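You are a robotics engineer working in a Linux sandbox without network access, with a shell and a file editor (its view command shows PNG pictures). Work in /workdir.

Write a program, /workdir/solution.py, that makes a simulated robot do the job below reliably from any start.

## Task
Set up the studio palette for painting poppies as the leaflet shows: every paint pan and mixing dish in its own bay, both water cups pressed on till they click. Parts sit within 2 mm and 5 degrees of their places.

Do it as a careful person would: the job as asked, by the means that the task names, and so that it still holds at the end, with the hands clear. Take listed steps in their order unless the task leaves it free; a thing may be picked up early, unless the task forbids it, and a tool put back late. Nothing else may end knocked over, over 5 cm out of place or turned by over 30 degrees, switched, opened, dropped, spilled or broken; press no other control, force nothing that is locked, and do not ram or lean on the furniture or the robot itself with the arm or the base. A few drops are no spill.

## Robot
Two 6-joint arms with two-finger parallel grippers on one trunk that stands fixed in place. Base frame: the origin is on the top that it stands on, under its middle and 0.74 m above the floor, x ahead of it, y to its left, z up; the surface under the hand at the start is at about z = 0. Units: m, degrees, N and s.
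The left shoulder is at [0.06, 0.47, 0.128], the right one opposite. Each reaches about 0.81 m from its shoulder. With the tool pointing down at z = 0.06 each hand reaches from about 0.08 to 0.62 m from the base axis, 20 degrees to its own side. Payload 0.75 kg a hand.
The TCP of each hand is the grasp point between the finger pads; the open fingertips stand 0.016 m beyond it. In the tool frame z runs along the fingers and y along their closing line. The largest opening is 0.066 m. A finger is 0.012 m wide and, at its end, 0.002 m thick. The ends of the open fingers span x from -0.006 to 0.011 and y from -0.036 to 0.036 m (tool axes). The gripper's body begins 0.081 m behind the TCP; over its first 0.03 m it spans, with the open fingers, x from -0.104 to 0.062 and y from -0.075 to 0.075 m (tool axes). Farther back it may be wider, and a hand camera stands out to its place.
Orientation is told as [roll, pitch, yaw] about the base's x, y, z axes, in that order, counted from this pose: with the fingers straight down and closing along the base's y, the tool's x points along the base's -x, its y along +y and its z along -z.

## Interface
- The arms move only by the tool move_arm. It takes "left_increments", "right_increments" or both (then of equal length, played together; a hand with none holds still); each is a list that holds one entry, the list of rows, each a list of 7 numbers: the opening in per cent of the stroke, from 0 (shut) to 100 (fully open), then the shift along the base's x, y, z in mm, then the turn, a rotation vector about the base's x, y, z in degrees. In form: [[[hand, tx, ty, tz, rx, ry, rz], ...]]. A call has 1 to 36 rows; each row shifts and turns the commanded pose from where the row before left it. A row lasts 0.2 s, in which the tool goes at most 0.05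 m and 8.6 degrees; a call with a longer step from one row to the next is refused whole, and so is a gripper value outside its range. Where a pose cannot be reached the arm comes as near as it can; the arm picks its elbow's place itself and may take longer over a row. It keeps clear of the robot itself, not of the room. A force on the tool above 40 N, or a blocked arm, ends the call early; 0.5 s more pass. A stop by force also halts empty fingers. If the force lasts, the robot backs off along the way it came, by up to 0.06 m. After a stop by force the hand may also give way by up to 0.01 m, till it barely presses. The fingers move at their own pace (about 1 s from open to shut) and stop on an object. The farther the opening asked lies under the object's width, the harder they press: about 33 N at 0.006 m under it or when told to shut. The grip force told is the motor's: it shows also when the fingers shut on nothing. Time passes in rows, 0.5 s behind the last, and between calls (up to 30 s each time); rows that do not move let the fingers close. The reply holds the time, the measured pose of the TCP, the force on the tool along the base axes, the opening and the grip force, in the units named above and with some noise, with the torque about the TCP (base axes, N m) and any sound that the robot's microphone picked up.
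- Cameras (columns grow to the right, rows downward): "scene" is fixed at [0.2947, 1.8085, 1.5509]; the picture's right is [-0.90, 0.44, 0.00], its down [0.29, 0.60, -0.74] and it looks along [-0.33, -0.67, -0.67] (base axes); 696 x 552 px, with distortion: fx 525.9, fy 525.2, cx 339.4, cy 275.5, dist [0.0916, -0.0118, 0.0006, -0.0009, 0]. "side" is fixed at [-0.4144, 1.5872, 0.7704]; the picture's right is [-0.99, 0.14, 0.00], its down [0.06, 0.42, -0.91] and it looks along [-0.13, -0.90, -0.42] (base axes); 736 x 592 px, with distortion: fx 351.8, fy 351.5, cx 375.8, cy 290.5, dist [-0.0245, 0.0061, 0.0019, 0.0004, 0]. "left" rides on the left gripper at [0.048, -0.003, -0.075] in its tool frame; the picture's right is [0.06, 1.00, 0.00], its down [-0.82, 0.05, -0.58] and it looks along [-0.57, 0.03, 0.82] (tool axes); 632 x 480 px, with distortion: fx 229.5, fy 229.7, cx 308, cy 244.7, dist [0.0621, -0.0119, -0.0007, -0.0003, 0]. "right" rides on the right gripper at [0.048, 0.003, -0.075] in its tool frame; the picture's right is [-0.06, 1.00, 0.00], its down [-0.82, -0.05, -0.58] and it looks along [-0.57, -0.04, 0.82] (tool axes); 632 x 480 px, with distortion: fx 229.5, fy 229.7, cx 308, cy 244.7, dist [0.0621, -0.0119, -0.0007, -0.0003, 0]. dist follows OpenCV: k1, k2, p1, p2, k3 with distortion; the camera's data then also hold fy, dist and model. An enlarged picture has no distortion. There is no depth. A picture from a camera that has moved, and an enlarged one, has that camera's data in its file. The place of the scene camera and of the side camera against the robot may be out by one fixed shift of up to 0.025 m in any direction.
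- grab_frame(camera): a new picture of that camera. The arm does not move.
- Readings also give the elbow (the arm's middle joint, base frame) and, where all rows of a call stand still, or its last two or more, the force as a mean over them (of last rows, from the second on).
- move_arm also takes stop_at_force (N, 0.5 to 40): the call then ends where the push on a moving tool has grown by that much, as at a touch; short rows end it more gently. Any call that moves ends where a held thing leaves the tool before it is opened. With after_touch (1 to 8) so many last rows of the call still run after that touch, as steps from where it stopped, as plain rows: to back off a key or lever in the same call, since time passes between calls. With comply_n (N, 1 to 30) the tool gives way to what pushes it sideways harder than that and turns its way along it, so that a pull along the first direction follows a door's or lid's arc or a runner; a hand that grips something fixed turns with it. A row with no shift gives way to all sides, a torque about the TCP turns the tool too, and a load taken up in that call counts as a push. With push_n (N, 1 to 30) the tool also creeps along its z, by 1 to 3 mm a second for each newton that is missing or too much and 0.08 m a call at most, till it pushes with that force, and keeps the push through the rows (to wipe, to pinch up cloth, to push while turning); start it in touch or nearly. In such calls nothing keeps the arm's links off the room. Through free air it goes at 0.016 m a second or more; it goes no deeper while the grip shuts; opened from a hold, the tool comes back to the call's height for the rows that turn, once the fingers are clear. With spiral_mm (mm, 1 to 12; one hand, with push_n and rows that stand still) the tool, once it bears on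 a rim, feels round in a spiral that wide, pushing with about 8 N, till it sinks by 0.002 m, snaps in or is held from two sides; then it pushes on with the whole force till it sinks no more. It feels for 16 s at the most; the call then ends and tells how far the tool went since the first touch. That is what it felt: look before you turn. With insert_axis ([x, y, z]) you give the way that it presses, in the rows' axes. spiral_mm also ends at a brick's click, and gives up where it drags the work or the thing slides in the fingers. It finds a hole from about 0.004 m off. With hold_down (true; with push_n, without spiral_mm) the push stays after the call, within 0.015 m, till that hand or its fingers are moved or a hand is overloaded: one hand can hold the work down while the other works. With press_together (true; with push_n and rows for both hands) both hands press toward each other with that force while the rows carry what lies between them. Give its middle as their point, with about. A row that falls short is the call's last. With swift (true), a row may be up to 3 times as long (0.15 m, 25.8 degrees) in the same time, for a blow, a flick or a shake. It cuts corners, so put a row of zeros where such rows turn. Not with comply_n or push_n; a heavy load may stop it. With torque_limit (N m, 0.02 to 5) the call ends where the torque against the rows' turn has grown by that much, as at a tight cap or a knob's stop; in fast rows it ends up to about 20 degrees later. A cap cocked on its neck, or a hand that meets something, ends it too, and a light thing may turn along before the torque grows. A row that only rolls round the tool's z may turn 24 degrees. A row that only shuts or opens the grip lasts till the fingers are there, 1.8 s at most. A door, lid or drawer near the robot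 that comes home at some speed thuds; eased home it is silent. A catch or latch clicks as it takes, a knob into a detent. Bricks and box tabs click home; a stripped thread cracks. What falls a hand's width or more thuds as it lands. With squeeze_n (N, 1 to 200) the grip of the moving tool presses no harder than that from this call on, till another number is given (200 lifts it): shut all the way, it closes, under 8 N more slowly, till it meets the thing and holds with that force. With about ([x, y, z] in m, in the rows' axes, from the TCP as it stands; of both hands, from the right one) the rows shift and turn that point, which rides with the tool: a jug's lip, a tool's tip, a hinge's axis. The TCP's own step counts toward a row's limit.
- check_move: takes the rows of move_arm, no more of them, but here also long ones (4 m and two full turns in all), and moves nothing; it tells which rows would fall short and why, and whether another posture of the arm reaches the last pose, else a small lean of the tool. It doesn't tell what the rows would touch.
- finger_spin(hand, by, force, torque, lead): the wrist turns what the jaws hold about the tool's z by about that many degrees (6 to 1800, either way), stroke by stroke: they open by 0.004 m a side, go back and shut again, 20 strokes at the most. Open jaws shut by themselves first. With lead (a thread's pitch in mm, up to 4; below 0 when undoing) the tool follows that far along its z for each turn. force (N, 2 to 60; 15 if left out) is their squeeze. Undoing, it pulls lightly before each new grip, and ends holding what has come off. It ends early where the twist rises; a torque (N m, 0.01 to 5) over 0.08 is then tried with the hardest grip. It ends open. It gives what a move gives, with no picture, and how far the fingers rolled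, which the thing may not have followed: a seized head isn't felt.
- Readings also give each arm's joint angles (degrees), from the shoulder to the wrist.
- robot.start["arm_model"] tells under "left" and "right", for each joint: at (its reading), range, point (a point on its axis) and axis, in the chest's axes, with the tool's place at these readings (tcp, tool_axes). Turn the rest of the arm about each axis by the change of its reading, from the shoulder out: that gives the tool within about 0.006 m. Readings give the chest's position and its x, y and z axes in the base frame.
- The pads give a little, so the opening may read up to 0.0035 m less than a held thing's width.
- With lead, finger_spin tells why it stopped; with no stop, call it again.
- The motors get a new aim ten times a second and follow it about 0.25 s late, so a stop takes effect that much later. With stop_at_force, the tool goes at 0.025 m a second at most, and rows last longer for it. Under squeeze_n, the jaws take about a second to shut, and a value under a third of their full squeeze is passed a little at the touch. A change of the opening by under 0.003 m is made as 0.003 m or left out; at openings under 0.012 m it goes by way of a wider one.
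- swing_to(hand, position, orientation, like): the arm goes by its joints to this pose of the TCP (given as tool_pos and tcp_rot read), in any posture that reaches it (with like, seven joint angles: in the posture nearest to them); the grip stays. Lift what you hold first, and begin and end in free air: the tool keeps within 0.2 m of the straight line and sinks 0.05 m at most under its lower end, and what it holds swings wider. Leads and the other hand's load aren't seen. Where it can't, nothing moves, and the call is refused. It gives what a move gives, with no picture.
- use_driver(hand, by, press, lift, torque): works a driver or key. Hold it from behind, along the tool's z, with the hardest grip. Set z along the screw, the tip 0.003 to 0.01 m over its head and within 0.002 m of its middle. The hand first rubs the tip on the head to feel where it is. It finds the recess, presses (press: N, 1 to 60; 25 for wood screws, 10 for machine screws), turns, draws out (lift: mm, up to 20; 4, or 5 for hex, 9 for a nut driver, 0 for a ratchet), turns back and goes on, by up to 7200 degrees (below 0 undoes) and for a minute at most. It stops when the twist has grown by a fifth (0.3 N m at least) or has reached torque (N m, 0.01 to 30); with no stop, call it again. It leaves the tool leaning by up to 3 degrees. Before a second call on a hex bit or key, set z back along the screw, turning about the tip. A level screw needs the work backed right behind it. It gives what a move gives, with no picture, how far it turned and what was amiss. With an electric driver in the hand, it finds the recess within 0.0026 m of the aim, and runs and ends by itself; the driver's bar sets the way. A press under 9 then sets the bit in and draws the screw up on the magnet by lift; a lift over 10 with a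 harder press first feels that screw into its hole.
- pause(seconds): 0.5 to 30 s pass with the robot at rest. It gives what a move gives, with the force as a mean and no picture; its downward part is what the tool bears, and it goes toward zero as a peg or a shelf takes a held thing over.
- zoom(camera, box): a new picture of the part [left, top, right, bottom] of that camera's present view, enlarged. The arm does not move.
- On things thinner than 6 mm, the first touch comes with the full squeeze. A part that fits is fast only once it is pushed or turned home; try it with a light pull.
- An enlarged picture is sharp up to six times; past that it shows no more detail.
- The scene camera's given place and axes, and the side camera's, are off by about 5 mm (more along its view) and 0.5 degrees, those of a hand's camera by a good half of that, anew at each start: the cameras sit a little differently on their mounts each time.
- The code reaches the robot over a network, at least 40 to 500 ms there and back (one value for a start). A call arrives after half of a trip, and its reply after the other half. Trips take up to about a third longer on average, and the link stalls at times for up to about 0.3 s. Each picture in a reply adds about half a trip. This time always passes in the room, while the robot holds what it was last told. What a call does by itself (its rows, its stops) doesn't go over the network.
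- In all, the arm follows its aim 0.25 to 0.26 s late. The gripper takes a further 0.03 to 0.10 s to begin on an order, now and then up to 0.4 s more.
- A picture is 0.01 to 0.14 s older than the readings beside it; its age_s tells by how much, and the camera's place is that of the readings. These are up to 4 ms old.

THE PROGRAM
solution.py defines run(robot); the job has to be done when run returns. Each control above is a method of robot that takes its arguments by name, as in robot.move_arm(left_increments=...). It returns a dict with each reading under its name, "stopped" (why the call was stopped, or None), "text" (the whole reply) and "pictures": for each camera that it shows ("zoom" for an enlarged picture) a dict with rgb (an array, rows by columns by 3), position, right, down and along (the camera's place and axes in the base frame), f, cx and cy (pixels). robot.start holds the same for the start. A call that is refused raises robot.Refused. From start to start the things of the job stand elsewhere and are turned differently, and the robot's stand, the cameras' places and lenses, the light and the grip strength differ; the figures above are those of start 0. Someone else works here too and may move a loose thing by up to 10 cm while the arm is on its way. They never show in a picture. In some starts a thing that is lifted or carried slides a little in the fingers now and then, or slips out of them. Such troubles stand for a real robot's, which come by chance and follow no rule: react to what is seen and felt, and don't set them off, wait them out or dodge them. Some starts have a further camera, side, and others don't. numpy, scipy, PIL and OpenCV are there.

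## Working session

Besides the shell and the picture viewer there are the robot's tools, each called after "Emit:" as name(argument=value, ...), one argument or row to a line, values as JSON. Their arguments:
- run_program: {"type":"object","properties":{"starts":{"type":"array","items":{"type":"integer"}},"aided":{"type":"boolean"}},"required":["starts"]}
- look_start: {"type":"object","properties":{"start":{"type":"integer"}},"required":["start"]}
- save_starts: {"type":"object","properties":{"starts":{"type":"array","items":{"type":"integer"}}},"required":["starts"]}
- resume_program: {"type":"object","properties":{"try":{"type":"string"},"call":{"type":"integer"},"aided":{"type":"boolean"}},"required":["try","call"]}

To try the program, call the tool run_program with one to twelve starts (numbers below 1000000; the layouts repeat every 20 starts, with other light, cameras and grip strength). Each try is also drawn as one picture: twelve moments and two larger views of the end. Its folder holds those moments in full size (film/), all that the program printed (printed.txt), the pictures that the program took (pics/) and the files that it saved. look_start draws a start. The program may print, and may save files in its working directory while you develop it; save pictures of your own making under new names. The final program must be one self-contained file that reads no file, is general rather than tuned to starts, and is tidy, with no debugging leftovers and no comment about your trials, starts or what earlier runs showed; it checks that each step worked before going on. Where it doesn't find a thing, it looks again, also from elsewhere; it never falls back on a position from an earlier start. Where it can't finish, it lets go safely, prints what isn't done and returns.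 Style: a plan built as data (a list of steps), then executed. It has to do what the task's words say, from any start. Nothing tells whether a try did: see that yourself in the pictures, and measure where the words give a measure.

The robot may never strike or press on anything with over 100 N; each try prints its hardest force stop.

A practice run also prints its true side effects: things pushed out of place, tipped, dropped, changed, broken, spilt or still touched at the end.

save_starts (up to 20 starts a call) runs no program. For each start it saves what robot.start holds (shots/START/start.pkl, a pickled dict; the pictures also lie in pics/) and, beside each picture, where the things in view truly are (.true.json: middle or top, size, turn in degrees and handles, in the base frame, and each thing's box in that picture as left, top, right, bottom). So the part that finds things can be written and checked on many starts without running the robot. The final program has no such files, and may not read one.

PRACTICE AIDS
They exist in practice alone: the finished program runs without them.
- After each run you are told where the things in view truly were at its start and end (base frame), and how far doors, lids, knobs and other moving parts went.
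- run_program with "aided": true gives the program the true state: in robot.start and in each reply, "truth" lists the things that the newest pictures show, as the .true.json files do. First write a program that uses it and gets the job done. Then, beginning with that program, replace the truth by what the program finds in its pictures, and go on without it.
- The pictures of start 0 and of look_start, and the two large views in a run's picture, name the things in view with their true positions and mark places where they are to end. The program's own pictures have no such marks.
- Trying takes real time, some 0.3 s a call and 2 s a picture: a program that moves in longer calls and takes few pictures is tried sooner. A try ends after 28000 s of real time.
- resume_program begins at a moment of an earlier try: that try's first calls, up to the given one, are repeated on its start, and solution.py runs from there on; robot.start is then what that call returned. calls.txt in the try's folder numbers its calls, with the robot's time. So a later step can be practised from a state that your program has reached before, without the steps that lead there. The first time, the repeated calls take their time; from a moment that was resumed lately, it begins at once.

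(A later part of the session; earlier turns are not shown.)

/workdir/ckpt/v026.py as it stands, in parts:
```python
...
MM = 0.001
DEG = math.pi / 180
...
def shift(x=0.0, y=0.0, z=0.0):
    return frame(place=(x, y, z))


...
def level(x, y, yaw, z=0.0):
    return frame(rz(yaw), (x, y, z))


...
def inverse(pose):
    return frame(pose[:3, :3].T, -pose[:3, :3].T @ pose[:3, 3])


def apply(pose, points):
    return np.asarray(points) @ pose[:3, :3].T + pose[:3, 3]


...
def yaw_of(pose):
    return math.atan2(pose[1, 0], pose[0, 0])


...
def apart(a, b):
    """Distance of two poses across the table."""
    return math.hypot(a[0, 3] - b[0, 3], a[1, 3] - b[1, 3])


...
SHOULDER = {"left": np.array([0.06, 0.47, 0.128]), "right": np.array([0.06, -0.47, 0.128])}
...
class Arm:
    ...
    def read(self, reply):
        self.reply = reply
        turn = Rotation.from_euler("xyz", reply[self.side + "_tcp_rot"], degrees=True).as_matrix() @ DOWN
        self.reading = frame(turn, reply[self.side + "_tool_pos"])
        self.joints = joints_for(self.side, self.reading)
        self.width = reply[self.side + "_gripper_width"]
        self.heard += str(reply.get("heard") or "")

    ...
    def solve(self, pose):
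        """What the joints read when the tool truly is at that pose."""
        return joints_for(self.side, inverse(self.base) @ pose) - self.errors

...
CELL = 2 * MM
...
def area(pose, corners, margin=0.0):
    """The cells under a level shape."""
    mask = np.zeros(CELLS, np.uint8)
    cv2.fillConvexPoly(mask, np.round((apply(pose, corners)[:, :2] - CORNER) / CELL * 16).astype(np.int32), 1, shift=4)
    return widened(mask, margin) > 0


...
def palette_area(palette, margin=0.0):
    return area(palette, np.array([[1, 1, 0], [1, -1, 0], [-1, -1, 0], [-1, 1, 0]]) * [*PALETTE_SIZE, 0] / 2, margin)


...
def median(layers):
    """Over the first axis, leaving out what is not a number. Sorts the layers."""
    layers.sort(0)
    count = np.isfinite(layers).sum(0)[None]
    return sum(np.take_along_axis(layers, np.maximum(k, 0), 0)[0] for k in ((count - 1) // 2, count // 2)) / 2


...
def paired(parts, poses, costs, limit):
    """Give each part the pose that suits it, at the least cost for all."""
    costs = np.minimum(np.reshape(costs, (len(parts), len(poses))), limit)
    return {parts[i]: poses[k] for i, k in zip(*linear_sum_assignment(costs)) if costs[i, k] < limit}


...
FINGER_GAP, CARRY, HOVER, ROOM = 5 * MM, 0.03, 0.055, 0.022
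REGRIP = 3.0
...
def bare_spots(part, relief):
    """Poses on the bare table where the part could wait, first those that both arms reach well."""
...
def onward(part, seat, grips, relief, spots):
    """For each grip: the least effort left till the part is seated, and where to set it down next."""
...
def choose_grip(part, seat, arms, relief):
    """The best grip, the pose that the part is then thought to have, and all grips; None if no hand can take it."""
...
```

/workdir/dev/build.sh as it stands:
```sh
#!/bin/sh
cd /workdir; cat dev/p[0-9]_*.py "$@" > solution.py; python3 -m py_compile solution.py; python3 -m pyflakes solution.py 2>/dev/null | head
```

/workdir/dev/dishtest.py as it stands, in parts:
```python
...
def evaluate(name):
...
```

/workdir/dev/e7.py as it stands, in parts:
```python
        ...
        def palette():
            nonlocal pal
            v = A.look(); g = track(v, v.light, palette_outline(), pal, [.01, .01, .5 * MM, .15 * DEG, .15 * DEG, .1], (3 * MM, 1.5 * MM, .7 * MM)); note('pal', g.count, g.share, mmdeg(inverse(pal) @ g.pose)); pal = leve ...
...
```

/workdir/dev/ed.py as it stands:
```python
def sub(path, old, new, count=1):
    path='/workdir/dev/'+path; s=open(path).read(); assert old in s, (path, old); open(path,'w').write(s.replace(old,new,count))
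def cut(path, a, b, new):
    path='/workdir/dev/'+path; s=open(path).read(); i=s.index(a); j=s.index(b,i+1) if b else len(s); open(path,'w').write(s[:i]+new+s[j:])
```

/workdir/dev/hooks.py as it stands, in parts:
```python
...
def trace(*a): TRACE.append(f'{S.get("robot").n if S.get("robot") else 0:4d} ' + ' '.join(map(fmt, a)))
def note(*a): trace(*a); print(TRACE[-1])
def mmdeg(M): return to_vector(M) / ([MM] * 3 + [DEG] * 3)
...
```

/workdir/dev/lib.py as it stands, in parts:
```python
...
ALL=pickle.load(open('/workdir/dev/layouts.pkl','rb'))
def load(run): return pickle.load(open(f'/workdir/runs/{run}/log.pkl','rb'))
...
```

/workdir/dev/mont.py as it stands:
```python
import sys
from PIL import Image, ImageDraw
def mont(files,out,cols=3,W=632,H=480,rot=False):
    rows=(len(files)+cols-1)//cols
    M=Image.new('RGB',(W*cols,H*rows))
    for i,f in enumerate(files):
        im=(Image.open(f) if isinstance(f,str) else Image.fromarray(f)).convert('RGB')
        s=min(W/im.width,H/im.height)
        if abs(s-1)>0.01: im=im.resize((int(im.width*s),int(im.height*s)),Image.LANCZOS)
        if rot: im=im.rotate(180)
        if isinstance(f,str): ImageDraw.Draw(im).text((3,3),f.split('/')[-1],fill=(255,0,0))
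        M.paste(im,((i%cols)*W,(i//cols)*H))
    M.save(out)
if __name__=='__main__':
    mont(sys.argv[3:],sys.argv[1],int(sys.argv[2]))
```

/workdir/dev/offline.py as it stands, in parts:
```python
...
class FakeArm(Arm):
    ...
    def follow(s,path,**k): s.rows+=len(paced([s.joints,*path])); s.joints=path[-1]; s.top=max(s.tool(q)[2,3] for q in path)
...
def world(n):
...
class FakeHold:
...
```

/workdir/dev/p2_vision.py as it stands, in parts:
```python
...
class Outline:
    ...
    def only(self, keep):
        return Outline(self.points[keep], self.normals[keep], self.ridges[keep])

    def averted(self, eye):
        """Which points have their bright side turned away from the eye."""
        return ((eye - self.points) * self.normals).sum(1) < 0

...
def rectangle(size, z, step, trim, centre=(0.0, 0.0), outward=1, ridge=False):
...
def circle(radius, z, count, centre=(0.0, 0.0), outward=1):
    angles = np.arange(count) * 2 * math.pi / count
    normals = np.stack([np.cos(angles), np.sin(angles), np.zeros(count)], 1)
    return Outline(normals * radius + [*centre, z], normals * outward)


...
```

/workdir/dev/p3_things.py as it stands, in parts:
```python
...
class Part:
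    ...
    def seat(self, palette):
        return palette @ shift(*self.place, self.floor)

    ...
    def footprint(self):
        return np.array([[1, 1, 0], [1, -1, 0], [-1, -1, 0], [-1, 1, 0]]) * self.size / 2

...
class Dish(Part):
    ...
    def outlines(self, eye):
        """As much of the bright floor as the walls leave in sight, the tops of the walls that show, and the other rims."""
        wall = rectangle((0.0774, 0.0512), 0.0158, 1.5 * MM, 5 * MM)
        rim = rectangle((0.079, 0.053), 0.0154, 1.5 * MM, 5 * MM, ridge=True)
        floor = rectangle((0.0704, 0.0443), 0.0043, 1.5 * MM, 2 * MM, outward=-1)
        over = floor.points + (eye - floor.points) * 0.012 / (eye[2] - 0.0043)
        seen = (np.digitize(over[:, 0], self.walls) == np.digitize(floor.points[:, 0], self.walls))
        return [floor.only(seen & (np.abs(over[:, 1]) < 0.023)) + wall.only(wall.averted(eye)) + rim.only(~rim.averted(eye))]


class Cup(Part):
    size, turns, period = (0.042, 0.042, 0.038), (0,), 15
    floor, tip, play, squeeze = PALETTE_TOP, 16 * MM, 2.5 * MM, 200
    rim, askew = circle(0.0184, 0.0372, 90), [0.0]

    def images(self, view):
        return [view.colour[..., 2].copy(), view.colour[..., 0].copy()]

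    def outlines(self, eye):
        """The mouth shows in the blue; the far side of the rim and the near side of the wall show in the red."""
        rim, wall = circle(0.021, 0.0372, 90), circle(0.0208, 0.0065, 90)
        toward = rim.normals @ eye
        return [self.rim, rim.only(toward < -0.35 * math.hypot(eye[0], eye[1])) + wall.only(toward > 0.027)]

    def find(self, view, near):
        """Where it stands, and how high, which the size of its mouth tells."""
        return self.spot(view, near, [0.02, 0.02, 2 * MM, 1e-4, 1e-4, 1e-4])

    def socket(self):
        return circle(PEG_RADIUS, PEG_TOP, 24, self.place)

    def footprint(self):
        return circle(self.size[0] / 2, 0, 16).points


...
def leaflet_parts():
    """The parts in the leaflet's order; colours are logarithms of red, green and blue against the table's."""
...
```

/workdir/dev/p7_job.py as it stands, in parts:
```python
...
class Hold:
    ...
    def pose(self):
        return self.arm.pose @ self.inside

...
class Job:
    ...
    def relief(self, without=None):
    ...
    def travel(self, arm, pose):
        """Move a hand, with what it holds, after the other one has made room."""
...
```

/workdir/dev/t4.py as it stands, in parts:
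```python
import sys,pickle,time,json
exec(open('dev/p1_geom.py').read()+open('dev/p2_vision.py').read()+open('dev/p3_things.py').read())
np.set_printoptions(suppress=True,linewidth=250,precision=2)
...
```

```bash
cd /workdir; python3 - <<'E'
exec(open('/workdir/dev/ed.py').read())
cut('p3_things.py','''        """As much of the bright floor as''','''

class Cup(Part)''','''        """As much of the bright floor as the walls leave in sight, and the rim.

        From afar the rim is a line; from close by it is a band, whose edge against a wall that shows is sharper.
        """
        rim = rectangle((0.079, 0.053), 0.0154, 1.5 * MM, 5 * MM, ridge=True)
        if np.linalg.norm(eye) < 0.22:
            wall = rectangle((0.0774, 0.0512), 0.0158, 1.5 * MM, 5 * MM)
            rim = wall.only(wall.averted(eye)) + rim.only(~rim.averted(eye))
        floor = rectangle((0.0704, 0.0443), 0.0043, 1.5 * MM, 2 * MM, outward=-1)
        over = floor.points + (eye - floor.points) * 0.012 / (eye[2] - 0.0043)
        seen = np.digitize(over[:, 0], self.walls) == np.digitize(floor.points[:, 0], self.walls)
        return [rim + floor.only(seen & (np.abs(over[:, 1]) < 0.023))]
''')
E
sed -n '/^class Dish/,/^class Cup/p' dev/p3_things.py; cat > dev/t.py <<'E'
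__name__='x'
exec(open('/workdir/dev/dishtest.py').read())
evaluate('now')
E
python3 dev/t.py; cat dev/x_drop.py dev/x_cups.py
```

```text
class Dish(Part):
    size, turns, period, dip = (0.082, 0.056, 0.016), (0, 180), 360, 4.2 * MM
    rim = (rectangle((0.077, 0.051), 0.0155, 1.5 * MM, 5 * MM)
           + rectangle((0.081, 0.055), 0.0155, 1.5 * MM, 6 * MM, outward=-1))
    askew = np.arange(-9, 10, 1.5) * DEG

    def __init__(self, name, place, colour, dividers=()):
        super().__init__(name, place, colour)
        self.walls = [-0.036, *dividers, 0.036]

    def outlines(self, eye):
        """As much of the bright floor as the walls leave in sight, and the rim.

        From afar the rim is a line; from close by it is a band, whose edge against a wall that shows is sharper.
        """
        rim = rectangle((0.079, 0.053), 0.0154, 1.5 * MM, 5 * MM, ridge=True)
        if np.linalg.norm(eye) < 0.22:
            wall = rectangle((0.0774, 0.0512), 0.0158, 1.5 * MM, 5 * MM)
            rim = wall.only(wall.averted(eye)) + rim.only(~rim.averted(eye))
        floor = rectangle((0.0704, 0.0443), 0.0043, 1.5 * MM, 2 * MM, outward=-1)
        over = floor.points + (eye - floor.points) * 0.012 / (eye[2] - 0.0043)
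        seen = np.digitize(over[:, 0], self.walls) == np.digitize(floor.points[:, 0], self.walls)
        return [rim + floor.only(seen & (np.abs(over[:, 1]) < 0.023))]


class Cup(Part):
now 
  hover->held [-1.2 -0.6 -0.1  0.3  0.6] check x [-1.4 -0.3 -0.1  0.2  0.5] z [-7.3 -0.4 -0.   0.3  0.4] inspect [-1.4 -0.7 -0.1  0.3  5.8] 
  shares [[0.84, 0.91, 0.98], [0.77, 0.86, 0.92], [0.73, 0.82, 0.88], [0.64, 0.85, 0.96]]
# practice: let go of the part somewhere on the way
import random
_travel = Job.travel; RND = random.Random(); DROPPED = set()
def __travel(job, arm, pose):
    hold = job.hold
    if not DROPPED: RND.seed(int(job.palette[0, 3] * 1e6)); DROPPED.add(None)
    if hold and hold.part not in DROPPED and hold.chances > 0 and arm is hold.arm:
        DROPPED.add(hold.part)
        if RND.random() < (0.45 if isinstance(hold.part, Pan) else 0.8):
            way = route(arm, arm.pose, pose, job.relief(hold.part), round(arm.width, 3), apply(hold.inside, hold.part.footprint()))
            over = palette_area(job.palette, 0.02); ks = [k for k, p in enumerate(way) if over[cells_of((p @ hold.inside)[:3, 3])]]
            if ks:
                arm.follow([arm.solve(p) for p in way[:RND.choice(ks) + 1]])
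                note('DROP', hold.part.name, (inverse(job.palette) @ hold.pose)[:3, 3] / MM)
                arm.fingers(hold.grip.width + 0.008); arm.fingers(0)
                raise Trouble('let go')
    _travel(job, arm, pose)
Job.travel = __travel
def _run(robot):
    job = Job(robot)
    plan = [job.get_bearings] 
    carry_out(job, job.get_bearings)
    for cup in job.parts[12:]:
        if carry_out(job, job.seat, cup): carry_out(job, job.press, cup)
    carry_out(job, job.clear_hands)
```

```bash
cd /workdir; cat dev/offline.py; python3 - <<'E'
exec(open('/workdir/dev/lib.py').read())
im=np.full((640,1400,3),255,np.uint8); P=lambda p:(int(700-p[1]*1000),int(640-p[0]*900-20))
for n in range(20):
    for t in ALL[n]:
        k=t['name']; pose=level(*t['centre'][:2],t['yaw']*DEG); c=apply(pose,np.array([[1,1,0],[1,-1,0],[-1,-1,0],[-1,1,0]])*t['size']/2)
        col=(200,0,0) if 'pan' in k else (0,150,0) if 'dish' in k else (0,0,220) if 'cup' in k else (170,170,170) if 'studio' in k else (220,180,60)
        cv2.polylines(im,[np.array([P(p) for p in c])],True,col,1,cv2.LINE_AA)
for s in SHOULDER.values(): cv2.circle(im,P(s),8,(0,0,0),-1)
cv2.imwrite('v/a.png',im[...,::-1])
E
```

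```text
exec(open('/workdir/dev/lib.py').read())
class FakeArm(Arm):
    def __init__(s,side): s.side=side; s.errors=np.zeros(6); s.base=np.eye(4); s.joints=s.solve(lookout(s,*PARKED)); s.opening=s.width=STROKE; s.astray=False; s.rows=0
    def follow(s,path,**k): s.rows+=len(paced([s.joints,*path])); s.joints=path[-1]; s.top=max(s.tool(q)[2,3] for q in path)
def wedge(h,L):
    x,y,_=np.moveaxis(apply(inverse(L),GROUND),-1,0); u=(x>0)&(x<.195)&(abs(y)<.212); h[u]=np.minimum(x[u]/math.tan(LEAFLET_LEAN),.27)+MM
def world(n):
    job=Job.__new__(Job); job.arms=[FakeArm('right'),FakeArm('left')]; job.parts=parts=leaflet_parts(); job.busy=job.hold=None
    for f in sorted(glob.glob('/workdir/runs/*/log.pkl'))[::-1]:
        if int(f.split('start')[1].split('/')[0])%20==n and int(f.split('/')[-2][:3])>=18:
            F=[e for e in pickle.load(open(f,'rb')) if e['name']=='fixed']
            if F and all(p is not None for p in F[-1]['parts']):
                job.fixed,job.palette=F[-1]['fixed'].astype(np.float32),F[-1]['palette']
                for p,P in zip(parts,F[-1]['parts']): p.pose=P
                return job
    FIX=pickle.load(open('/workdir/dev/fixed.pkl','rb')); T=ALL[n]; job.palette=pal=tpose(n,'studio'); h=robot_heights()
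    if f'012_start{n}' in FIX: h=np.maximum(h,np.pad(FIX[f'012_start{n}'][0],((70,70),(0,0)),'edge'))
    else: wedge(h,tpose(n,'palette leaf')@level(0,-.0965,math.pi/2)); h[GROUND[...,1]<-.6]=TALL; h[GROUND[...,0]>.75]=TALL
    cups=sorted([level(*t['centre'][:2],0) for t in T if 'cup' in t['name']],key=lambda P:P[1,3]); cp=sorted(parts[-2:],key=lambda p:p.seat(pal)[1,3])
    for p in parts[:-2]: p.pose=tpose(n,p.name.split()[0])
    for p,P in zip(cp,cups): p.pose=P
    job.fixed=h; return job
class FakeHold:
    def __init__(s,part,grip): s.part=part; s.inside=inverse(grip.tool)
if __name__=='__main__':
  for n in map(int,sys.argv[1:]):
    job=world(n); t0=time.process_time(); out=[]
    for p in job.parts:
        o=''
        for k in range(5):
            R=job.relief(p); seat=p.seat(job.palette)
            try: g,src,grips=choose_grip(p,seat,job.arms,R)
            except Trouble: o+='FAIL'; p.pose=seat; break
            a=g.arm; o+=f'{a.side[0].upper()}{g.tilt}'+('n' if g.width<.03 else '')+('' if g.plain else '*')
            e,dst=onward(p,seat,[g],R,[])[g]
            if e>REGRIP: e,dst=onward(p,seat,grips,R,bare_spots(p,R))[g]
            o+=f'[{e+efforts(p,p.pose,[g],R)[g][0]:.0f}]'
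            try:
                a.opening=a.width=g.opening; job.travel(a,g.over(src,HOVER)); a.follow([a.solve(g.over(src,CARRY))]); a.opening=0; a.width=g.width; job.hold=FakeHold(p,g)
                job.travel(a,g.over(dst,CARRY)); top=a.top-g.tool[2,3]
                if top>.08: o+=f'^{top*100:.0f}'
            except Trouble: o+='NOWAY'
            p.pose=dst; job.hold=None; a.follow([a.solve(g.over(dst,HOVER))]); job.busy=a
            if p.pose[2,3]>0: break
        out.append(o)
    print(n,f'{time.process_time()-t0:.0f}s',sum(a.rows for a in job.arms),' '.join(out),flush=True)
```

View /workdir/v/a.png

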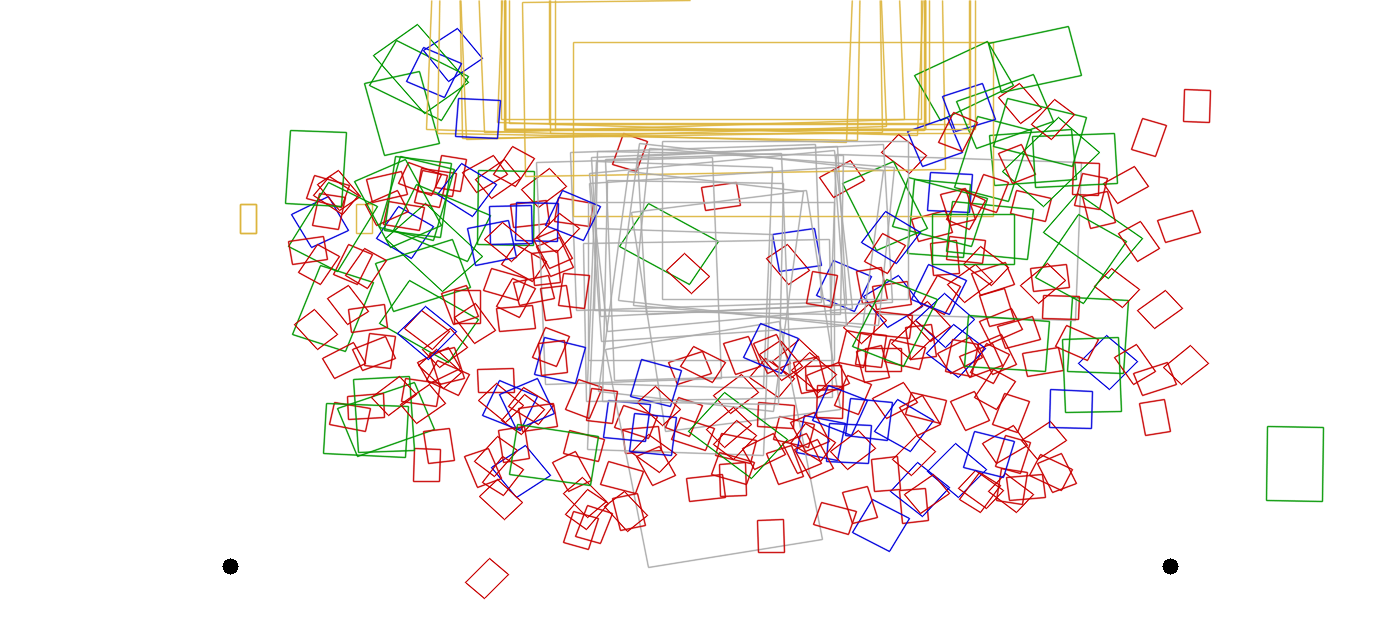

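```bash
cd /workdir; cat > dev/monte.py <<'E'
__name__='x'
exec(open('/workdir/dev/offline.py').read())
def gap(a,b):
    a=a.astype(np.float32)[:,:2].copy(); b=b.astype(np.float32)[:,:2].copy()
    if cv2.intersectConvexConvex(a,b)[0]>0: return -1
    return min(min(-cv2.pointPolygonTest(y*1000,tuple(map(float,p*1000)),True) for p in x) for x,y in((a,b),(b,a)))/1000
def poly(t): return apply(level(*t['centre'][:2],t['yaw']*DEG),circle(.021,0,16).points if 'cup' in t['name'] else np.array([[1,1,0],[1,-1,0],[-1,-1,0],[-1,1,0]])*t['size']/2)
kind=lambda s:'pan' if ' pan' in s else 'dish' if 'dish' in s else 'cup' if 'cup' in s else 'pal' if 'studio' in s else 'leaf' if 'leaflet' in s else 'other'
if sys.argv[1]=='gaps':
    G={}
    for n in range(20):
        for a,b in itertools.combinations(ALL[n],2): G.setdefault(tuple(sorted((kind(a['name']),kind(b['name'])))),[]).append(gap(poly(a),poly(b)))
    for k,v in G.items(): print(k,np.sort(v)[:6]*1000)
    W={}
    for n in range(20):
        j=world(n); W[n]=(j.fixed,j.palette); d=cv2.distanceTransform((j.fixed<.02).astype(np.uint8),cv2.DIST_L2,5)*CELL
        print(n,sorted(round(d[area(p.pose,p.footprint())].min()*1000) for p in j.parts)[:3],round(d[palette_area(j.palette)].min()*1000),end='; ')
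    pickle.dump(W,open('/workdir/dev/worlds.pkl','wb')); sys.exit()
W=pickle.load(open('/workdir/dev/worlds.pkl','rb'))
POS={k:np.array([t['centre'][:2] for n in range(20) for t in ALL[n] if kind(t['name'])==k]) for k in('pan','dish','cup')}
def remix(seed):
    rng=np.random.default_rng(seed); job=Job.__new__(Job); job.arms=[FakeArm('right'),FakeArm('left')]; job.parts=leaflet_parts(); job.busy=job.hold=None
    job.fixed,pal=W[seed%20]; d=cv2.distanceTransform((job.fixed==0).astype(np.uint8),cv2.DIST_L2,5)*CELL
    least=min(d[palette_area(pal)].min(),.012)
    for _ in range(500):
        job.palette=level(*(pal[:2,3]+rng.normal(0,[.015,.03])),yaw_of(pal)+rng.normal(0,4*DEG)+math.pi*(rng.random()<.3))
        if d[palette_area(job.palette)].min()>=least: break
    else: job.palette=pal
    placed=[apply(job.palette,np.array([[1,1,0],[1,-1,0],[-1,-1,0],[-1,1,0]])*[.123,.088,0])]
    for p in job.parts[::-1]:
        P=POS[kind(p.name)]
        while True:
            p.pose=level(*(P[rng.integers(len(P))]+rng.normal(0,.025,2)),rng.uniform(-3.14,3.14)); c=apply(p.pose,p.footprint())
            if d[area(p.pose,p.footprint())].min()>GAPF and all(gap(c,o)>GAPP for o in placed): break
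        placed.append(c); p.sure=True
    cups=job.parts[-2:]; poses=[c.pose for c in cups]
    for c,P in paired(cups,poses,[[apart(c.seat(job.palette),P)**2 for P in poses] for c in cups],2).items(): c.pose=P
    return job
GAPF,GAPP=.02,.022
def plan(job):
    out=[]; bad=False
    for p in job.parts:
        o=''
        for k in range(5):
            R=job.relief(p); seat=p.seat(job.palette); ch=choose_grip(p,seat,job.arms,R)
            if ch is None: o+=f'FAIL({p.name} {p.pose[0,3]:.2f} {p.pose[1,3]:.2f} {yaw_of(p.pose)/DEG:.0f})'; p.pose=seat; bad=True; break
            g,src,grips=ch; a=g.arm; o+=f'{a.side[0].upper()}{g.tilt}'+('n' if g.width<.03 else '')+('' if g.plain else '*')
            e,dst=onward(p,seat,[g],R,[])[g]
            if e>REGRIP: e,dst=onward(p,seat,grips,R,bare_spots(p,R))[g]
            try:
                a.opening=a.width=g.opening; job.travel(a,g.over(src,HOVER)); a.follow([a.solve(g.over(src,CARRY))]); a.opening=0; a.width=g.width; job.hold=FakeHold(p,g)
                job.travel(a,g.over(dst,CARRY))
            except Trouble: o+=f'NOWAY({p.name})'; bad=True
            p.pose=dst; job.hold=None; a.follow([a.solve(g.over(dst,HOVER))]); job.busy=a
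            if p.pose[2,3]>0: break
        else: bad=True; o+='LOOP'
        out.append(o)
    return bad,out
if sys.argv[1]=='run':
    for seed in eval(sys.argv[2]):
        job=remix(seed); pal=mmdeg(job.palette)[[0,1,5]].round(); bad,out=plan(job)
        print(seed,'BAD' if bad else 'ok',pal,*[o for o in out if '(' in o or 'LOOP' in o or '*' in o],flush=True)
E
python3 dev/monte.py gaps
```

```text
('pal', 'pan') [22.22 22.32 23.28 24.41 25.27 26.7 ]
('dish', 'pal') [62.38 70.65 72.77 84.68 87.97 89.6 ]
('cup', 'pal') [32.68 33.01 36.13 38.62 41.34 46.12]
('leaf', 'pal') [13.5  16.17 19.11 19.18 20.37 23.18]
('pan', 'pan') [16.07 21.1  21.76 22.7  23.26 25.1 ]
('dish', 'pan') [21.18 23.11 26.74 27.06 27.72 28.01]
('cup', 'pan') [20.17 27.56 28.04 33.01 34.08 35.47]
('leaf', 'pan') [16.97 29.99 36.59 38.7  45.29 48.97]
('dish', 'dish') [369.97 388.94 446.79 451.27 460.66 467.85]
('cup', 'dish') [25.59 25.8  41.43 46.81 49.4  50.27]
('dish', 'leaf') [31.38 32.69 35.64 36.69 46.47 51.8 ]
('cup', 'cup') [ 69.8  181.45 206.22 231.2  257.36 301.79]
('cup', 'leaf') [44.27 50.02 51.03 53.81 56.55 56.74]
('other', 'pal') [282.19 350.09 460.82]
('other', 'pan') [ 59.03  65.67 158.56 184.62 203.67 219.79]
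('dish', 'other') [ 29.9  123.84 247.88 586.76 609.92 921.28]
('cup', 'other') [183.22 236.67 482.76 614.42 728.06 729.25]
0 [26, 94, 100] 40; 1 [38, 64, 71] 32; 2 [47, 52, 67] 40; 3 [42, 48, 50] 10; 4 [58, 62, 76] 88; 5 [30, 53, 56] 42; 6 [40, 52, 58] 122; 7 [43, 46, 49] 31; 8 [49, 58, 75] 42; 9 [42, 77, 91] 38; 10 [34, 63, 75] 26; 11 [59, 64, 74] 50; 12 [43, 75, 77] 38; 13 [44, 67, 72] 42; 14 [54, 72, 86] 34; 15 [16, 56, 81] 44; 16 [16, 30, 43] 32; 17 [46, 48, 69] 24; 18 [35, 50, 62] 32; 19 [16, 35, 68] 54; 
```

```bash
cd /workdir; export OMP_NUM_THREADS=1 OPENBLAS_NUM_THREADS=1; timeout 560 python3 dev/monte.py run "range(0,200,2)" > v/o1.txt 2>&1 & OMP_NUM_THREADS=1 OPENBLAS_NUM_THREADS=1 timeout 560 python3 dev/monte.py run "range(1,200,2)" > v/o2.txt 2>&1; wait; cat v/o1.txt v/o2.txt | wc -l; grep -hv " ok .*\]$" v/o1.txt v/o2.txt | cut -c1-220
```

```text
72
2 ok [ 433. -278.   85.] L18*R0
52 ok [377.  13.   2.] R24*R0
```

```bash
cd /workdir; cat > dev/x_pal.py <<'E'
# practice: spoil the belief about where the palette is, as if it had been moved
import random
_deliver = Job.deliver; RND = random.Random(); DONE = set()
def __deliver(job):
    k = job.parts.index(job.hold.part)
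    if not DONE: RND.seed(int(job.palette[0, 3] * 1e6)); DONE.add(None)
    if k in (0, 3, 7, 10, 12) and k not in DONE:
        DONE.add(k); a = RND.uniform(1.6, 4.7); r = RND.uniform(0.03, 0.1); true = job.palette
        job.palette = shift(r * math.cos(a), r * math.sin(a)) @ job.palette @ level(0, 0, RND.uniform(-20, 20) * DEG)
        for p in job.parts:
            if p.seated: p.pose = p.seat(job.palette)
        note('PALETTE', k, mmdeg(inverse(true) @ job.palette))
    _deliver(job)
Job.deliver = __deliver
E
sh dev/build.sh dev/hooks.py dev/x_pal.py
```

```text
(no output)
```

Emit:
run_program(
  starts=[64,66,58],
  aided=true,
)

```text
start 64: the program ran to its end; ended at 1421 s after 611 calls; force stops 0; side effects: none; picture: runs/031_start64/film.png
truly, at the start (base frame, m): studio palette middle [0.343, -0.036, 0.01], turned 8.0 degrees; scarlet paint pan middle [0.46, -0.331, 0.008], turned 166.0 degrees; rose paint pan middle [0.403, 0.145, 0.008], turned 113.0 degrees; sienna paint pan middle [0.48, 0.156, 0.008], turned 40.0 degrees; orange paint pan middle [0.163, -0.357, 0.008], turned 115.0 degrees; lemon paint pan middle [0.172, 0.273, 0.008], turned 89.0 degrees; grey paint pan middle [0.347, -0.297, 0.008], turned -74.0 degrees; ultramarine paint pan middle [0.361, -0.192, 0.008], turned 9.0 degrees; turquoise paint pan middle [0.279, 0.26, 0.008], turned -45.0 degrees; sap green paint pan middle [0.486, 0.263, 0.008], turned 171.0 degrees; violet paint pan middle [0.23, -0.311, 0.008], turned 71.0 degrees; plain mixing dish middle [0.599, 0.281, 0.008], turned 61.0 degrees; divided mixing dish middle [0.446, -0.239, 0.008], turned -5.0 degrees; clip-on water cup middle [0.238, 0.19, 0.019], turned 66.0 degrees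; clip-on water cup middle [0.105, -0.181, 0.019], turned 61.0 degrees; palette leaflet middle [0.647, -0.059, 0.133], turned -90.0 degrees
truly, at the end (base frame, m): studio palette middle [0.344, -0.035, 0.01], turned 8.0 degrees; scarlet paint pan middle [0.237, 0.012, 0.015], turned 8.0 degrees; rose paint pan middle [0.273, 0.017, 0.015], turned 8.0 degrees; sienna paint pan middle [0.308, 0.023, 0.015], turned 8.0 degrees; orange paint pan middle [0.344, 0.028, 0.015], turned -172.0 degrees; lemon paint pan middle [0.379, 0.033, 0.015], turned 8.0 degrees; grey paint pan middle [0.254, -0.11, 0.015], turned -172.0 degrees; ultramarine paint pan middle [0.29, -0.105, 0.015], turned 8.0 degrees; turquoise paint pan middle [0.326, -0.1, 0.015], turned -172.0 degrees; sap green paint pan middle [0.361, -0.095, 0.015], turned 8.0 degrees; violet paint pan middle [0.397, -0.09, 0.015], turned 8.0 degrees; plain mixing dish middle [0.273, -0.045, 0.015], turned 8.0 degrees; divided mixing dish middle [0.361, -0.033, 0.015], turned 8.0 degrees; clip-on water cup middle [0.432, 0.018, 0.032], turned 46.0 degrees; clip-on water cup middle [0.443, -0.061, 0.032], turned -51.0 degrees; medium poppy stem middle [0.446, 0.452, 0.076], turned -90.0 degrees
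  82 PALETTE 0 [-75.8 -45.5 0.0 0.0 0.0 10.5]
Trouble: the fingers did not close on the orange pan
 157   found orange pan 3 [193.8 -412.3 8.0] 118.68 0.00  true [0.191, -0.414, 0.008] yaw 119.0 tilt 0
 164 PALETTE 3 [-47.8 71.5 0.0 0.0 0.0 -6.4]
 272 PALETTE 7 [-16.5 -61.0 0.0 0.0 0.0 -6.6]
 373 PALETTE 10 [-8.7 -30.4 0.0 0.0 0.0 14.0]
 394   found plain dish 5 [171.8 36.2 15.5] 118.74 10.01  true [0.171, 0.034, 0.015] yaw 118.0 tilt 10
 451 PALETTE 12 [-62.8 70.2 0.0 0.0 0.0 -3.7]
Trouble: the palette is not in sight
 525   NOT FOUND turquoise pan 5 true [0.326, -0.1, 0.015] yaw -172.0 tilt 0
 570   found turquoise pan 16 [327.0 -96.7 14.2] 8.20 0.56 seated true [0.326, -0.1, 0.015] yaw -172.0 tilt 0
 611 END seated 14 pics 201 t 1420.60 real 967.37 MB 477 cpu 127.93

start 66: the program ran to its end; ended at 1275 s after 488 calls; force stops 0; side effects: none; picture: runs/031_start66/film.png
truly, at the start (base frame, m): studio palette middle [0.309, 0.02, 0.01], turned -2.0 degrees; scarlet paint pan middle [0.329, -0.165, 0.008], turned 46.0 degrees; rose paint pan middle [0.454, 0.371, 0.008], turned -101.0 degrees; sienna paint pan middle [0.193, 0.261, 0.008], turned 97.0 degrees; orange paint pan middle [0.402, -0.245, 0.008], turned -84.0 degrees; lemon paint pan middle [0.238, 0.169, 0.008], turned 146.0 degrees; grey paint pan middle [0.147, -0.326, 0.008], turned -175.0 degrees; ultramarine paint pan middle [0.189, -0.153, 0.008], turned -139.0 degrees; turquoise paint pan middle [0.35, 0.352, 0.008], turned 124.0 degrees; sap green paint pan middle [0.449, 0.296, 0.008], turned -11.0 degrees; violet paint pan middle [0.332, -0.229, 0.008], turned 130.0 degrees; plain mixing dish middle [0.458, 0.194, 0.008], turned -1.0 degrees; divided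 mixing dish middle [0.509, -0.351, 0.008], turned 137.0 degrees; clip-on water cup middle [0.608, 0.266, 0.019], turned 155.0 degrees; clip-on water cup middle [0.145, -0.22, 0.019], turned 140.0 degrees; palette leaflet middle [0.642, -0.015, 0.133], turned -90.0 degrees
truly, at the end (base frame, m): studio palette middle [0.309, 0.021, 0.01], turned -2.0 degrees; scarlet paint pan middle [0.212, 0.086, 0.015], turned 178.0 degrees; rose paint pan middle [0.248, 0.085, 0.015], turned 178.0 degrees; sienna paint pan middle [0.284, 0.084, 0.015], turned -2.0 degrees; orange paint pan middle [0.32, 0.082, 0.015], turned 178.0 degrees; lemon paint pan middle [0.356, 0.081, 0.015], turned -2.0 degrees; grey paint pan middle [0.207, -0.038, 0.015], turned 178.0 degrees; ultramarine paint pan middle [0.243, -0.039, 0.015], turned 178.0 degrees; turquoise paint pan middle [0.28, -0.04, 0.015], turned -2.0 degrees; sap green paint pan middle [0.316, -0.041, 0.015], turned -2.0 degrees; violet paint pan middle [0.352, -0.043, 0.015], turned -2.0 degrees; plain mixing dish middle [0.238, 0.023, 0.015], turned -2.0 degrees; divided mixing dish middle [0.327, 0.02, 0.015], turned -2.0 degrees; clip-on water cup middle [0.405, 0.057, 0.032], turned -145.0 degrees; clip-on water cup middle [0.402, -0.023, 0.032], turned 4.0 degrees; medium poppy stem middle [0.446, 0.452, 0.076], turned -90.0 degrees
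  82 PALETTE 0 [-86.3 48.1 0.0 0.0 0.0 2.6]
Trouble: the rose pan is not where it was
 113   found rose pan 5 [516.2 320.2 8.0] 76.05 0.00  true [0.518, 0.317, 0.008] yaw -104.0 tilt 0
 157 PALETTE 3 [-85.6 40.3 0.0 0.0 0.0 11.2]
Trouble: something is in the way of the orange pan
Trouble: something is in the way of the orange pan
Trouble: the grey pan is not where it was
 255   found grey pan 4 [149.9 -324.9 8.0] 5.64 0.00  true [0.147, -0.326, 0.008] yaw -175.0 tilt 0
 300 PALETTE 7 [-57.6 -35.7 0.0 0.0 0.0 -10.2]
 366 PALETTE 10 [-30.6 -7.1 0.0 0.0 0.0 5.9]
 414 PALETTE 12 [-73.7 -10.0 0.0 0.0 0.0 10.7]
 488 END seated 14 pics 160 t 1274.60 real 840.77 MB 536 cpu 88.32

start 58: the program ran to its end; ended at 1157 s after 517 calls; force stops 0; side effects: none; picture: runs/031_start58/film.png
truly, at the start (base frame, m): studio palette middle [0.43, -0.019, 0.01], turned -91.0 degrees; scarlet paint pan middle [0.407, -0.185, 0.008], turned -120.0 degrees; rose paint pan middle [0.158, 0.078, 0.008], turned 163.0 degrees; sienna paint pan middle [0.168, -0.033, 0.008], turned 162.0 degrees; orange paint pan middle [0.284, -0.173, 0.008], turned 103.0 degrees; lemon paint pan middle [0.42, 0.193, 0.008], turned -43.0 degrees; grey paint pan middle [0.556, -0.353, 0.008], turned -130.0 degrees; ultramarine paint pan middle [0.268, -0.455, 0.008], turned 20.0 degrees; turquoise paint pan middle [0.288, -0.081, 0.008], turned 127.0 degrees; sap green paint pan middle [0.238, 0.098, 0.008], turned 82.0 degrees; violet paint pan middle [0.319, -0.319, 0.008], turned -163.0 degrees; plain mixing dish middle [0.463, 0.302, 0.008], turned 26.0 degrees; divided mixing dish middle [0.423, -0.273, 0.008], turned 90.0 degrees; clip-on water cup middle [0.557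, 0.222, 0.019], turned 177.0 degrees; clip-on water cup middle [0.223, -0.169, 0.019], turned 83.0 degrees; palette leaflet middle [0.637, -0.06, 0.133], turned -90.0 degrees
truly, at the end (base frame, m): studio palette middle [0.428, -0.02, 0.01], turned -91.0 degrees; scarlet paint pan middle [0.492, 0.077, 0.015], turned -91.0 degrees; rose paint pan middle [0.491, 0.042, 0.015], turned 89.0 degrees; sienna paint pan middle [0.491, 0.005, 0.015], turned 89.0 degrees; orange paint pan middle [0.49, -0.03, 0.015], turned 89.0 degrees; lemon paint pan middle [0.489, -0.067, 0.015], turned -92.0 degrees; grey paint pan middle [0.369, 0.08, 0.015], turned -92.0 degrees; ultramarine paint pan middle [0.368, 0.044, 0.015], turned -91.0 degrees; turquoise paint pan middle [0.366, 0.008, 0.015], turned -91.0 degrees; sap green paint pan middle [0.366, -0.028, 0.015], turned 89.0 degrees; violet paint pan middle [0.365, -0.064, 0.015], turned 89.0 degrees; plain mixing dish middle [0.43, 0.051, 0.015], turned -92.0 degrees; divided mixing dish middle [0.427, -0.038, 0.015], turned -91.0 degrees; clip-on water cup middle [0.466, -0.116, 0.032], turned -169.0 degrees; clip-on water cup middle [0.386, -0.114, 0.032], turned 74.0 degrees; long poppy stem middle [0.446, 0.486, 0.093], turned -90.0 degrees
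  82 PALETTE 0 [-62.0 -5.7 0.0 0.0 0.0 9.4]
 177 PALETTE 3 [-4.7 -68.9 0.0 0.0 0.0 11.8]
 286 PALETTE 7 [59.0 -69.6 0.0 0.0 0.0 4.3]
 357 PALETTE 10 [-36.7 -23.0 0.0 0.0 0.0 -13.6]
 403 PALETTE 12 [-32.7 -56.6 0.0 0.0 0.0 -11.9]
Trouble: the second water cup is not where it was
 448   NOT FOUND second water cup 5 true [0.181, -0.093, 0.019] yaw 81.0 tilt 0
 481   found second water cup 16 [183.7 -96.9 19.0] -10.86 0.00  true [0.181, -0.093, 0.019] yaw 81.0 tilt 0
 517 END seated 14 pics 173 t 1156.90 real 850.42 MB 532 cpu 97.75
```

```bash
cd /workdir; n=$(grep -n "PALETTE 3" runs/031_start66/trace.txt | cut -d: -f1); sed -n "$((n)),$((n+30))p" runs/031_start66/trace.txt | cut -c1-130; echo; n=$(grep -n "PALETTE 12" runs/031_start64/trace.txt | cut -d: -f1); sed -n "$((n)),$((n+75))p" runs/031_start64/trace.txt | grep -v "bring\|settle\|load" | cut -c1-130;  echo; n=$(grep -n "TROUBLE the second" runs/031_start58/trace.txt | cut -d: -f1); sed -n "$((n)),$((n+10))p" runs/031_start58/trace.txt | cut -c1-130
```

```text
 157 PALETTE 3 [-85.6 40.3 0.0 0.0 0.0 11.2]
 159    fit orange pan 92 1.00 [-0.1 0.1 0.1 -0.0 0.0 -0.1]
 159    fit orange pan 92 1.00 [-0.3 0.1 0.1 -0.0 0.2 -0.1]
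 160    MISS right [1.5 2.6 11.2] [0.0 -0.8 -0.4 -0.1 0.0 -0.3]
 160    bring [3.1 1.7 11.4] [0.4 -1.0 0.3] z 12.38 F [0.2 0.1 13.2]
 161    MISS right [1.9 2.8 10.2] [0.0 -0.6 -0.4 -0.4 -0.2 0.3]
 162    MISS right [2.0 2.8 10.2] [0.0 -0.6 -0.4 -0.4 -0.2 0.3]
 163    MISS right [1.9 2.7 10.1] [0.1 -0.6 -0.4 -0.5 -0.1 0.4]
 164    MISS right [1.9 2.7 10.0] [-0.0 -0.7 -0.4 0.0 -0.2 -0.6]
 165    MISS right [1.9 2.4 10.0] [-0.0 -0.7 -0.4 -0.1 -0.1 0.2]
 166    MISS right [1.9 2.3 10.0] [-0.0 -0.7 -0.4 -0.1 -0.1 0.3]
 167    MISS right [1.8 2.1 10.0] [-0.0 -0.6 -0.5 -0.1 0.1 0.2]
 168    MISS right [1.7 2.1 10.1] [-0.0 -0.7 -0.4 -0.1 0.1 -0.2]
 168    settle False [1.7 2.1 10.8]
 168 TROUBLE something is in the way of the orange pan
 170    MISS right [0.4 -1.1 -4.9] [-0.0 0.6 -0.3 -0.2 0.4 0.3]
 171    fit orange pan 92 0.75 [0.7 0.1 0.1 0.1 0.0 -0.1]
 171    fit orange pan 92 1.00 [-0.5 0.1 0.3 0.1 1.9 -0.2]
 172    MISS right [2.2 2.8 11.0] [0.0 -0.7 -0.3 -0.5 -0.2 0.1]
 172    bring [3.9 1.5 11.2] [0.4 -1.3 0.1] z 12.20 F [3.6 8.9 13.7]
 173    MISS right [2.3 2.8 10.3] [0.0 -0.7 -0.3 -0.4 -0.4 0.2]
 174    MISS right [2.3 2.7 10.3] [-0.1 -0.7 -0.3 -0.2 -0.4 0.1]
 175    MISS right [1.9 1.9 10.1] [-0.1 -0.8 -0.2 -0.1 -0.2 0.2]
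 176    MISS right [1.7 1.7 10.1] [-0.1 -0.8 -0.2 -0.0 -0.0 0.2]
 177    MISS right [1.6 1.5 10.1] [-0.1 -0.8 -0.3 0.1 0.1 0.1]
 178    MISS right [1.4 1.7 10.2] [0.0 -0.8 -0.1 -0.3 -0.1 -0.4]
 179    MISS right [1.5 1.8 10.2] [0.0 -0.9 0.0 -0.4 -0.3 -0.1]
 180    MISS right [1.5 1.8 10.2] [0.0 -0.9 -0.0 -0.3 -0.3 0.3]
 180    settle False [1.5 1.8 10.9]
 180 TROUBLE something is in the way of the orange pan
 183    fit orange pan 92 0.79 [0.9 0.0 -0.0 0.1 0.0 -0.0]

 451 PALETTE 12 [-62.8 70.2 0.0 0.0 0.0 -3.7]
 454    fit first water cup 143 0.92 [0.1 -0.0 -0.1 -0.0 -0.0 -0.0]
 454    fit first water cup 143 0.87 [0.0 -0.0 -0.1 -0.0 0.1 0.0]
 455    palette 233 0.14 [-2.1 -3.3 0.0 -0.0 0.0 1.5]
 457    palette 182 0.09 [-0.7 -0.4 0.3 -0.0 0.0 1.1]
 459    palette 293 0.36 [0.6 0.6 0.2 -0.0 -0.0 -0.5]
 459 TROUBLE the palette is not in sight
 462    fit first water cup 143 0.90 [0.1 -0.0 -0.1 -0.0 -0.0 -0.0]
 462    fit first water cup 143 0.91 [0.1 -0.0 -0.1 -0.0 -0.1 -0.0]
 478    palette 2108 0.06 [0.6 -1.1 -0.4 0.1 0.1 0.8]
 479    palette 409 0.09 [-3.0 -1.0 0.2 -0.0 0.0 1.3]
 481    palette 386 0.94 [0.0 -0.1 -0.3 0.1 -0.2 0.0]
 481    fit scarlet pan 460 0.81 [-0.1 -0.3 0.3 0.8 3.2 -0.6]
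 481    rests scarlet pan True 0.98 1.33
 481    fit rose pan 460 0.82 [0.3 -0.4 0.4 0.6 1.9 -0.4]
 481    rests rose pan True 1.04 0.97
 481    fit sienna pan 460 0.79 [0.9 0.6 -0.5 4.1 -0.1 0.3]
 481    rests sienna pan True 1.02 0.82
 481    fit orange pan 460 0.88 [0.9 -0.1 0.2 1.2 1.5 0.2]
 481    rests orange pan True 1.37 0.96
 481    fit lemon pan 409 0.92 [0.7 -0.3 0.4 0.6 0.7 0.2]
 481    rests lemon pan True 1.05 0.75
 481    fit grey pan 138 0.96 [-1.2 -0.6 -0.2 2.3 6.4 -1.3]
 481    rests grey pan True 1.38 2.01
 481    fit ultramarine pan 147 0.92 [-0.9 1.2 1.2 2.5 4.2 -1.0]
 481    rests ultramarine pan True 0.56 2.93
 481    fit turquoise pan 210 0.87 [-1.8 1.4 1.1 3.8 6.9 -0.9]
 481    rests turquoise pan False 0.35 3.89
 481    fit sap green pan 272 0.88 [-1.4 1.3 1.3 2.2 4.4 0.1]
 481    rests sap green pan True 0.75 2.96
 481    fit violet pan 301 0.85 [-1.4 0.6 0.1 1.3 6.9 -1.5]
 481    rests violet pan True 0.57 2.05
 481    fit plain dish 927 0.78 [0.9 -0.2 1.2 -0.6 -0.0 0.0]
 481    rests plain dish True 0.93 1.50
 481    fit divided dish 1090 0.77 [0.2 -0.5 1.2 -0.2 -0.3 -0.1]
 481    rests divided dish True 0.42 1.54
 481 seats 11
 481 grip first water cup left 10 42.00 True [150.3 169.2 0.0 0.0 0.0 -90.0]
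 485    fit first water cup 157 0.87 [-0.4 -0.4 0.4 -0.0 0.0 -0.0]
 489    fit first water cup 148 0.91 [0.2 0.5 0.3 -0.0 -0.0 0.0]
 489    fit first water cup 147 0.91 [-0.0 -0.0 0.0 -0.0 -0.0 0.0]
 489   held [-0.2 0.9 -0.3 -0.2 0.4 -0.1] w 40.50
 493    fit first water cup 143 0.97 [-0.0 0.0 0.0 0.0 -0.0 0.0]
 493    fit first water cup 143 0.97 [0.1 0.0 -0.0 0.0 -0.1 0.0]
 494    palette 103 0.90 [0.9 -0.4 0.6 0.3 -0.1 -0.1]
 499 heard snap
 503    palette 150 0.80 [0.1 0.3 0.4 0.3 -0.2 0.0]
 504    fit first water cup 158 0.97 [0.9 -0.1 0.3 0.0 0.0 0.0]
 517    fit turquoise pan 460 0.91 [-0.8 -0.9 6.6 -0.6 4.6 -3.6]
 517    fit turquoise pan 460 0.91 [-0.8 -0.9 -5.4 -0.6 4.6 -3.6]
 517    fit turquoise pan 460 0.91 [-0.6 1.0 -17.4 -1.1 4.6 8.3]
 525    fit turquoise pan 368 0.45 [1.3 0.2 -1.3 0.9 -4.2 -0.1]
 525   NOT FOUND turquoise pan 5 true [0.326, -0.1, 0.015] yaw -172.0 tilt 0
 558    fit turquoise pan 368 1.00 [-0.8 -1.7 7.3 -3.1 5.1 2.2]
 558    fit turquoise pan 368 1.00 [-0.6 0.3 -4.7 -2.8 5.4 -3.8]
 558    fit turquoise pan 368 1.00 [-0.4 2.2 -16.7 -3.1 5.1 2.2]
 570    fit turquoise pan 368 0.67 [1.9 0.9 -0.9 3.0 -5.8 -0.0]
 570    rests turquoise pan True 0.17 -0.69
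 570   found turquoise pan 16 [327.0 -96.7 14.2] 8.20 0.56 seated true [0.326, -0.1, 0.015] yaw -172.0 tilt 0
 570 grip second water cup right 0 42.00 True [110.0 -178.0 0.0 0.0 0.0 0.0]
 572    fit second water cup 148 1.00 [-2.9 -1.9 0.2 0.0 0.0 0.0]
 576    fit second water cup 151 1.00 [0.2 0.9 -0.1 0.0 -0.0 -0.0]
 576    fit second water cup 150 1.00 [0.0 -0.0 -0.0 -0.0 -0.0 0.0]

 438 TROUBLE the second water cup is not where it was
 448    fit second water cup 824 0.61 [2.0 -0.8 -0.5 -4.2 -3.5 14.7]
 448    fit second water cup 822 0.62 [2.2 1.1 -12.4 -3.7 -4.7 -7.7]
 448    fit second water cup 786 0.62 [-10.8 6.1 -21.2 2.9 12.5 -11.7]
 448   NOT FOUND second water cup 5 true [0.181, -0.093, 0.019] yaw 81.0 tilt 0
 481    fit second water cup 320 0.72 [-2.3 -0.9 0.5 -0.6 -0.9 -10.9]
 481    fit second water cup 328 0.70 [1.6 -3.3 -11.9 -0.4 -9.3 -11.4]
 481    rests second water cup False 205.89 -12.13
 481   found second water cup 16 [183.7 -96.9 19.0] -10.86 0.00  true [0.181, -0.093, 0.019] yaw 81.0 tilt 0
 481 grip second water cup right 0 42.00 True [183.7 -96.9 0.0 0.0 0.0 -10.9]
 484    fit second water cup 151 0.98 [-0.5 0.7 0.7 0.0 0.0 0.0]
```

```bash
cd /workdir; python3 - <<'E'
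import glob,numpy as np,collections
S=collections.defaultdict(list);R=collections.defaultdict(list)
for d in sorted(glob.glob('runs/02[6-9]*')+glob.glob('runs/03*')):
    tr=open(d+'/trace.txt').read().split('\n'); k=max(i for i,l in enumerate(tr) if ' seats ' in l); n=tr[k].split()[0]
    for l in tr[:k]:
        if l.split()[0]==n and ' fit ' in l: w=l.split('[')[0].split(); S['cup' if 'cup' in l else 'dish' if 'dish' in l else w[2]].append(float(w[-1]))
        if l.split()[0]==n and ' rests ' in l: w=l.split(); R['cup' if 'cup' in l else 'dish' if 'dish' in l else w[2]].append(float(w[-1]))
for k,v in S.items(): print(k,len(v),np.sort(v)[:5],np.median(v),np.sort(R[k])[-3:])
E
```

```text
scarlet 28 [0.74 0.84 0.88 0.9  0.91] 1.0 [2.   2.1  2.71]
rose 28 [0.82 0.83 0.88 0.92 0.93] 0.99 [1.77 1.91 2.23]
sienna 28 [0.83 0.84 0.84 0.85 0.86] 0.96 [2.25 2.27 2.38]
orange 28 [0.82 0.83 0.86 0.88 0.9 ] 0.985 [1.74 2.27 2.28]
lemon 28 [0.69 0.75 0.84 0.85 0.85] 0.96 [2.09 2.17 2.7 ]
grey 28 [0.79 0.82 0.85 0.89 0.91] 0.99 [2.03 2.26 2.85]
ultramarine 28 [0.76 0.81 0.85 0.93 0.94] 0.99 [1.32 1.73 1.93]
turquoise 28 [0.74 0.78 0.81 0.85 0.89] 0.97 [1.47 1.55 2.22]
sap 28 [0.76 0.82 0.82 0.85 0.88] 0.95 [1.68 2.52 2.64]
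violet 28 [0.73 0.75 0.77 0.81 0.83] 0.94 [2.4  2.67 3.08]
dish 56 [0.7  0.75 0.75 0.76 0.77] 0.885 [2.38 2.77 2.77]
cup 56 [0.47 0.51 0.53 0.54 0.54] 0.63 [2.65 2.69 2.75]
```

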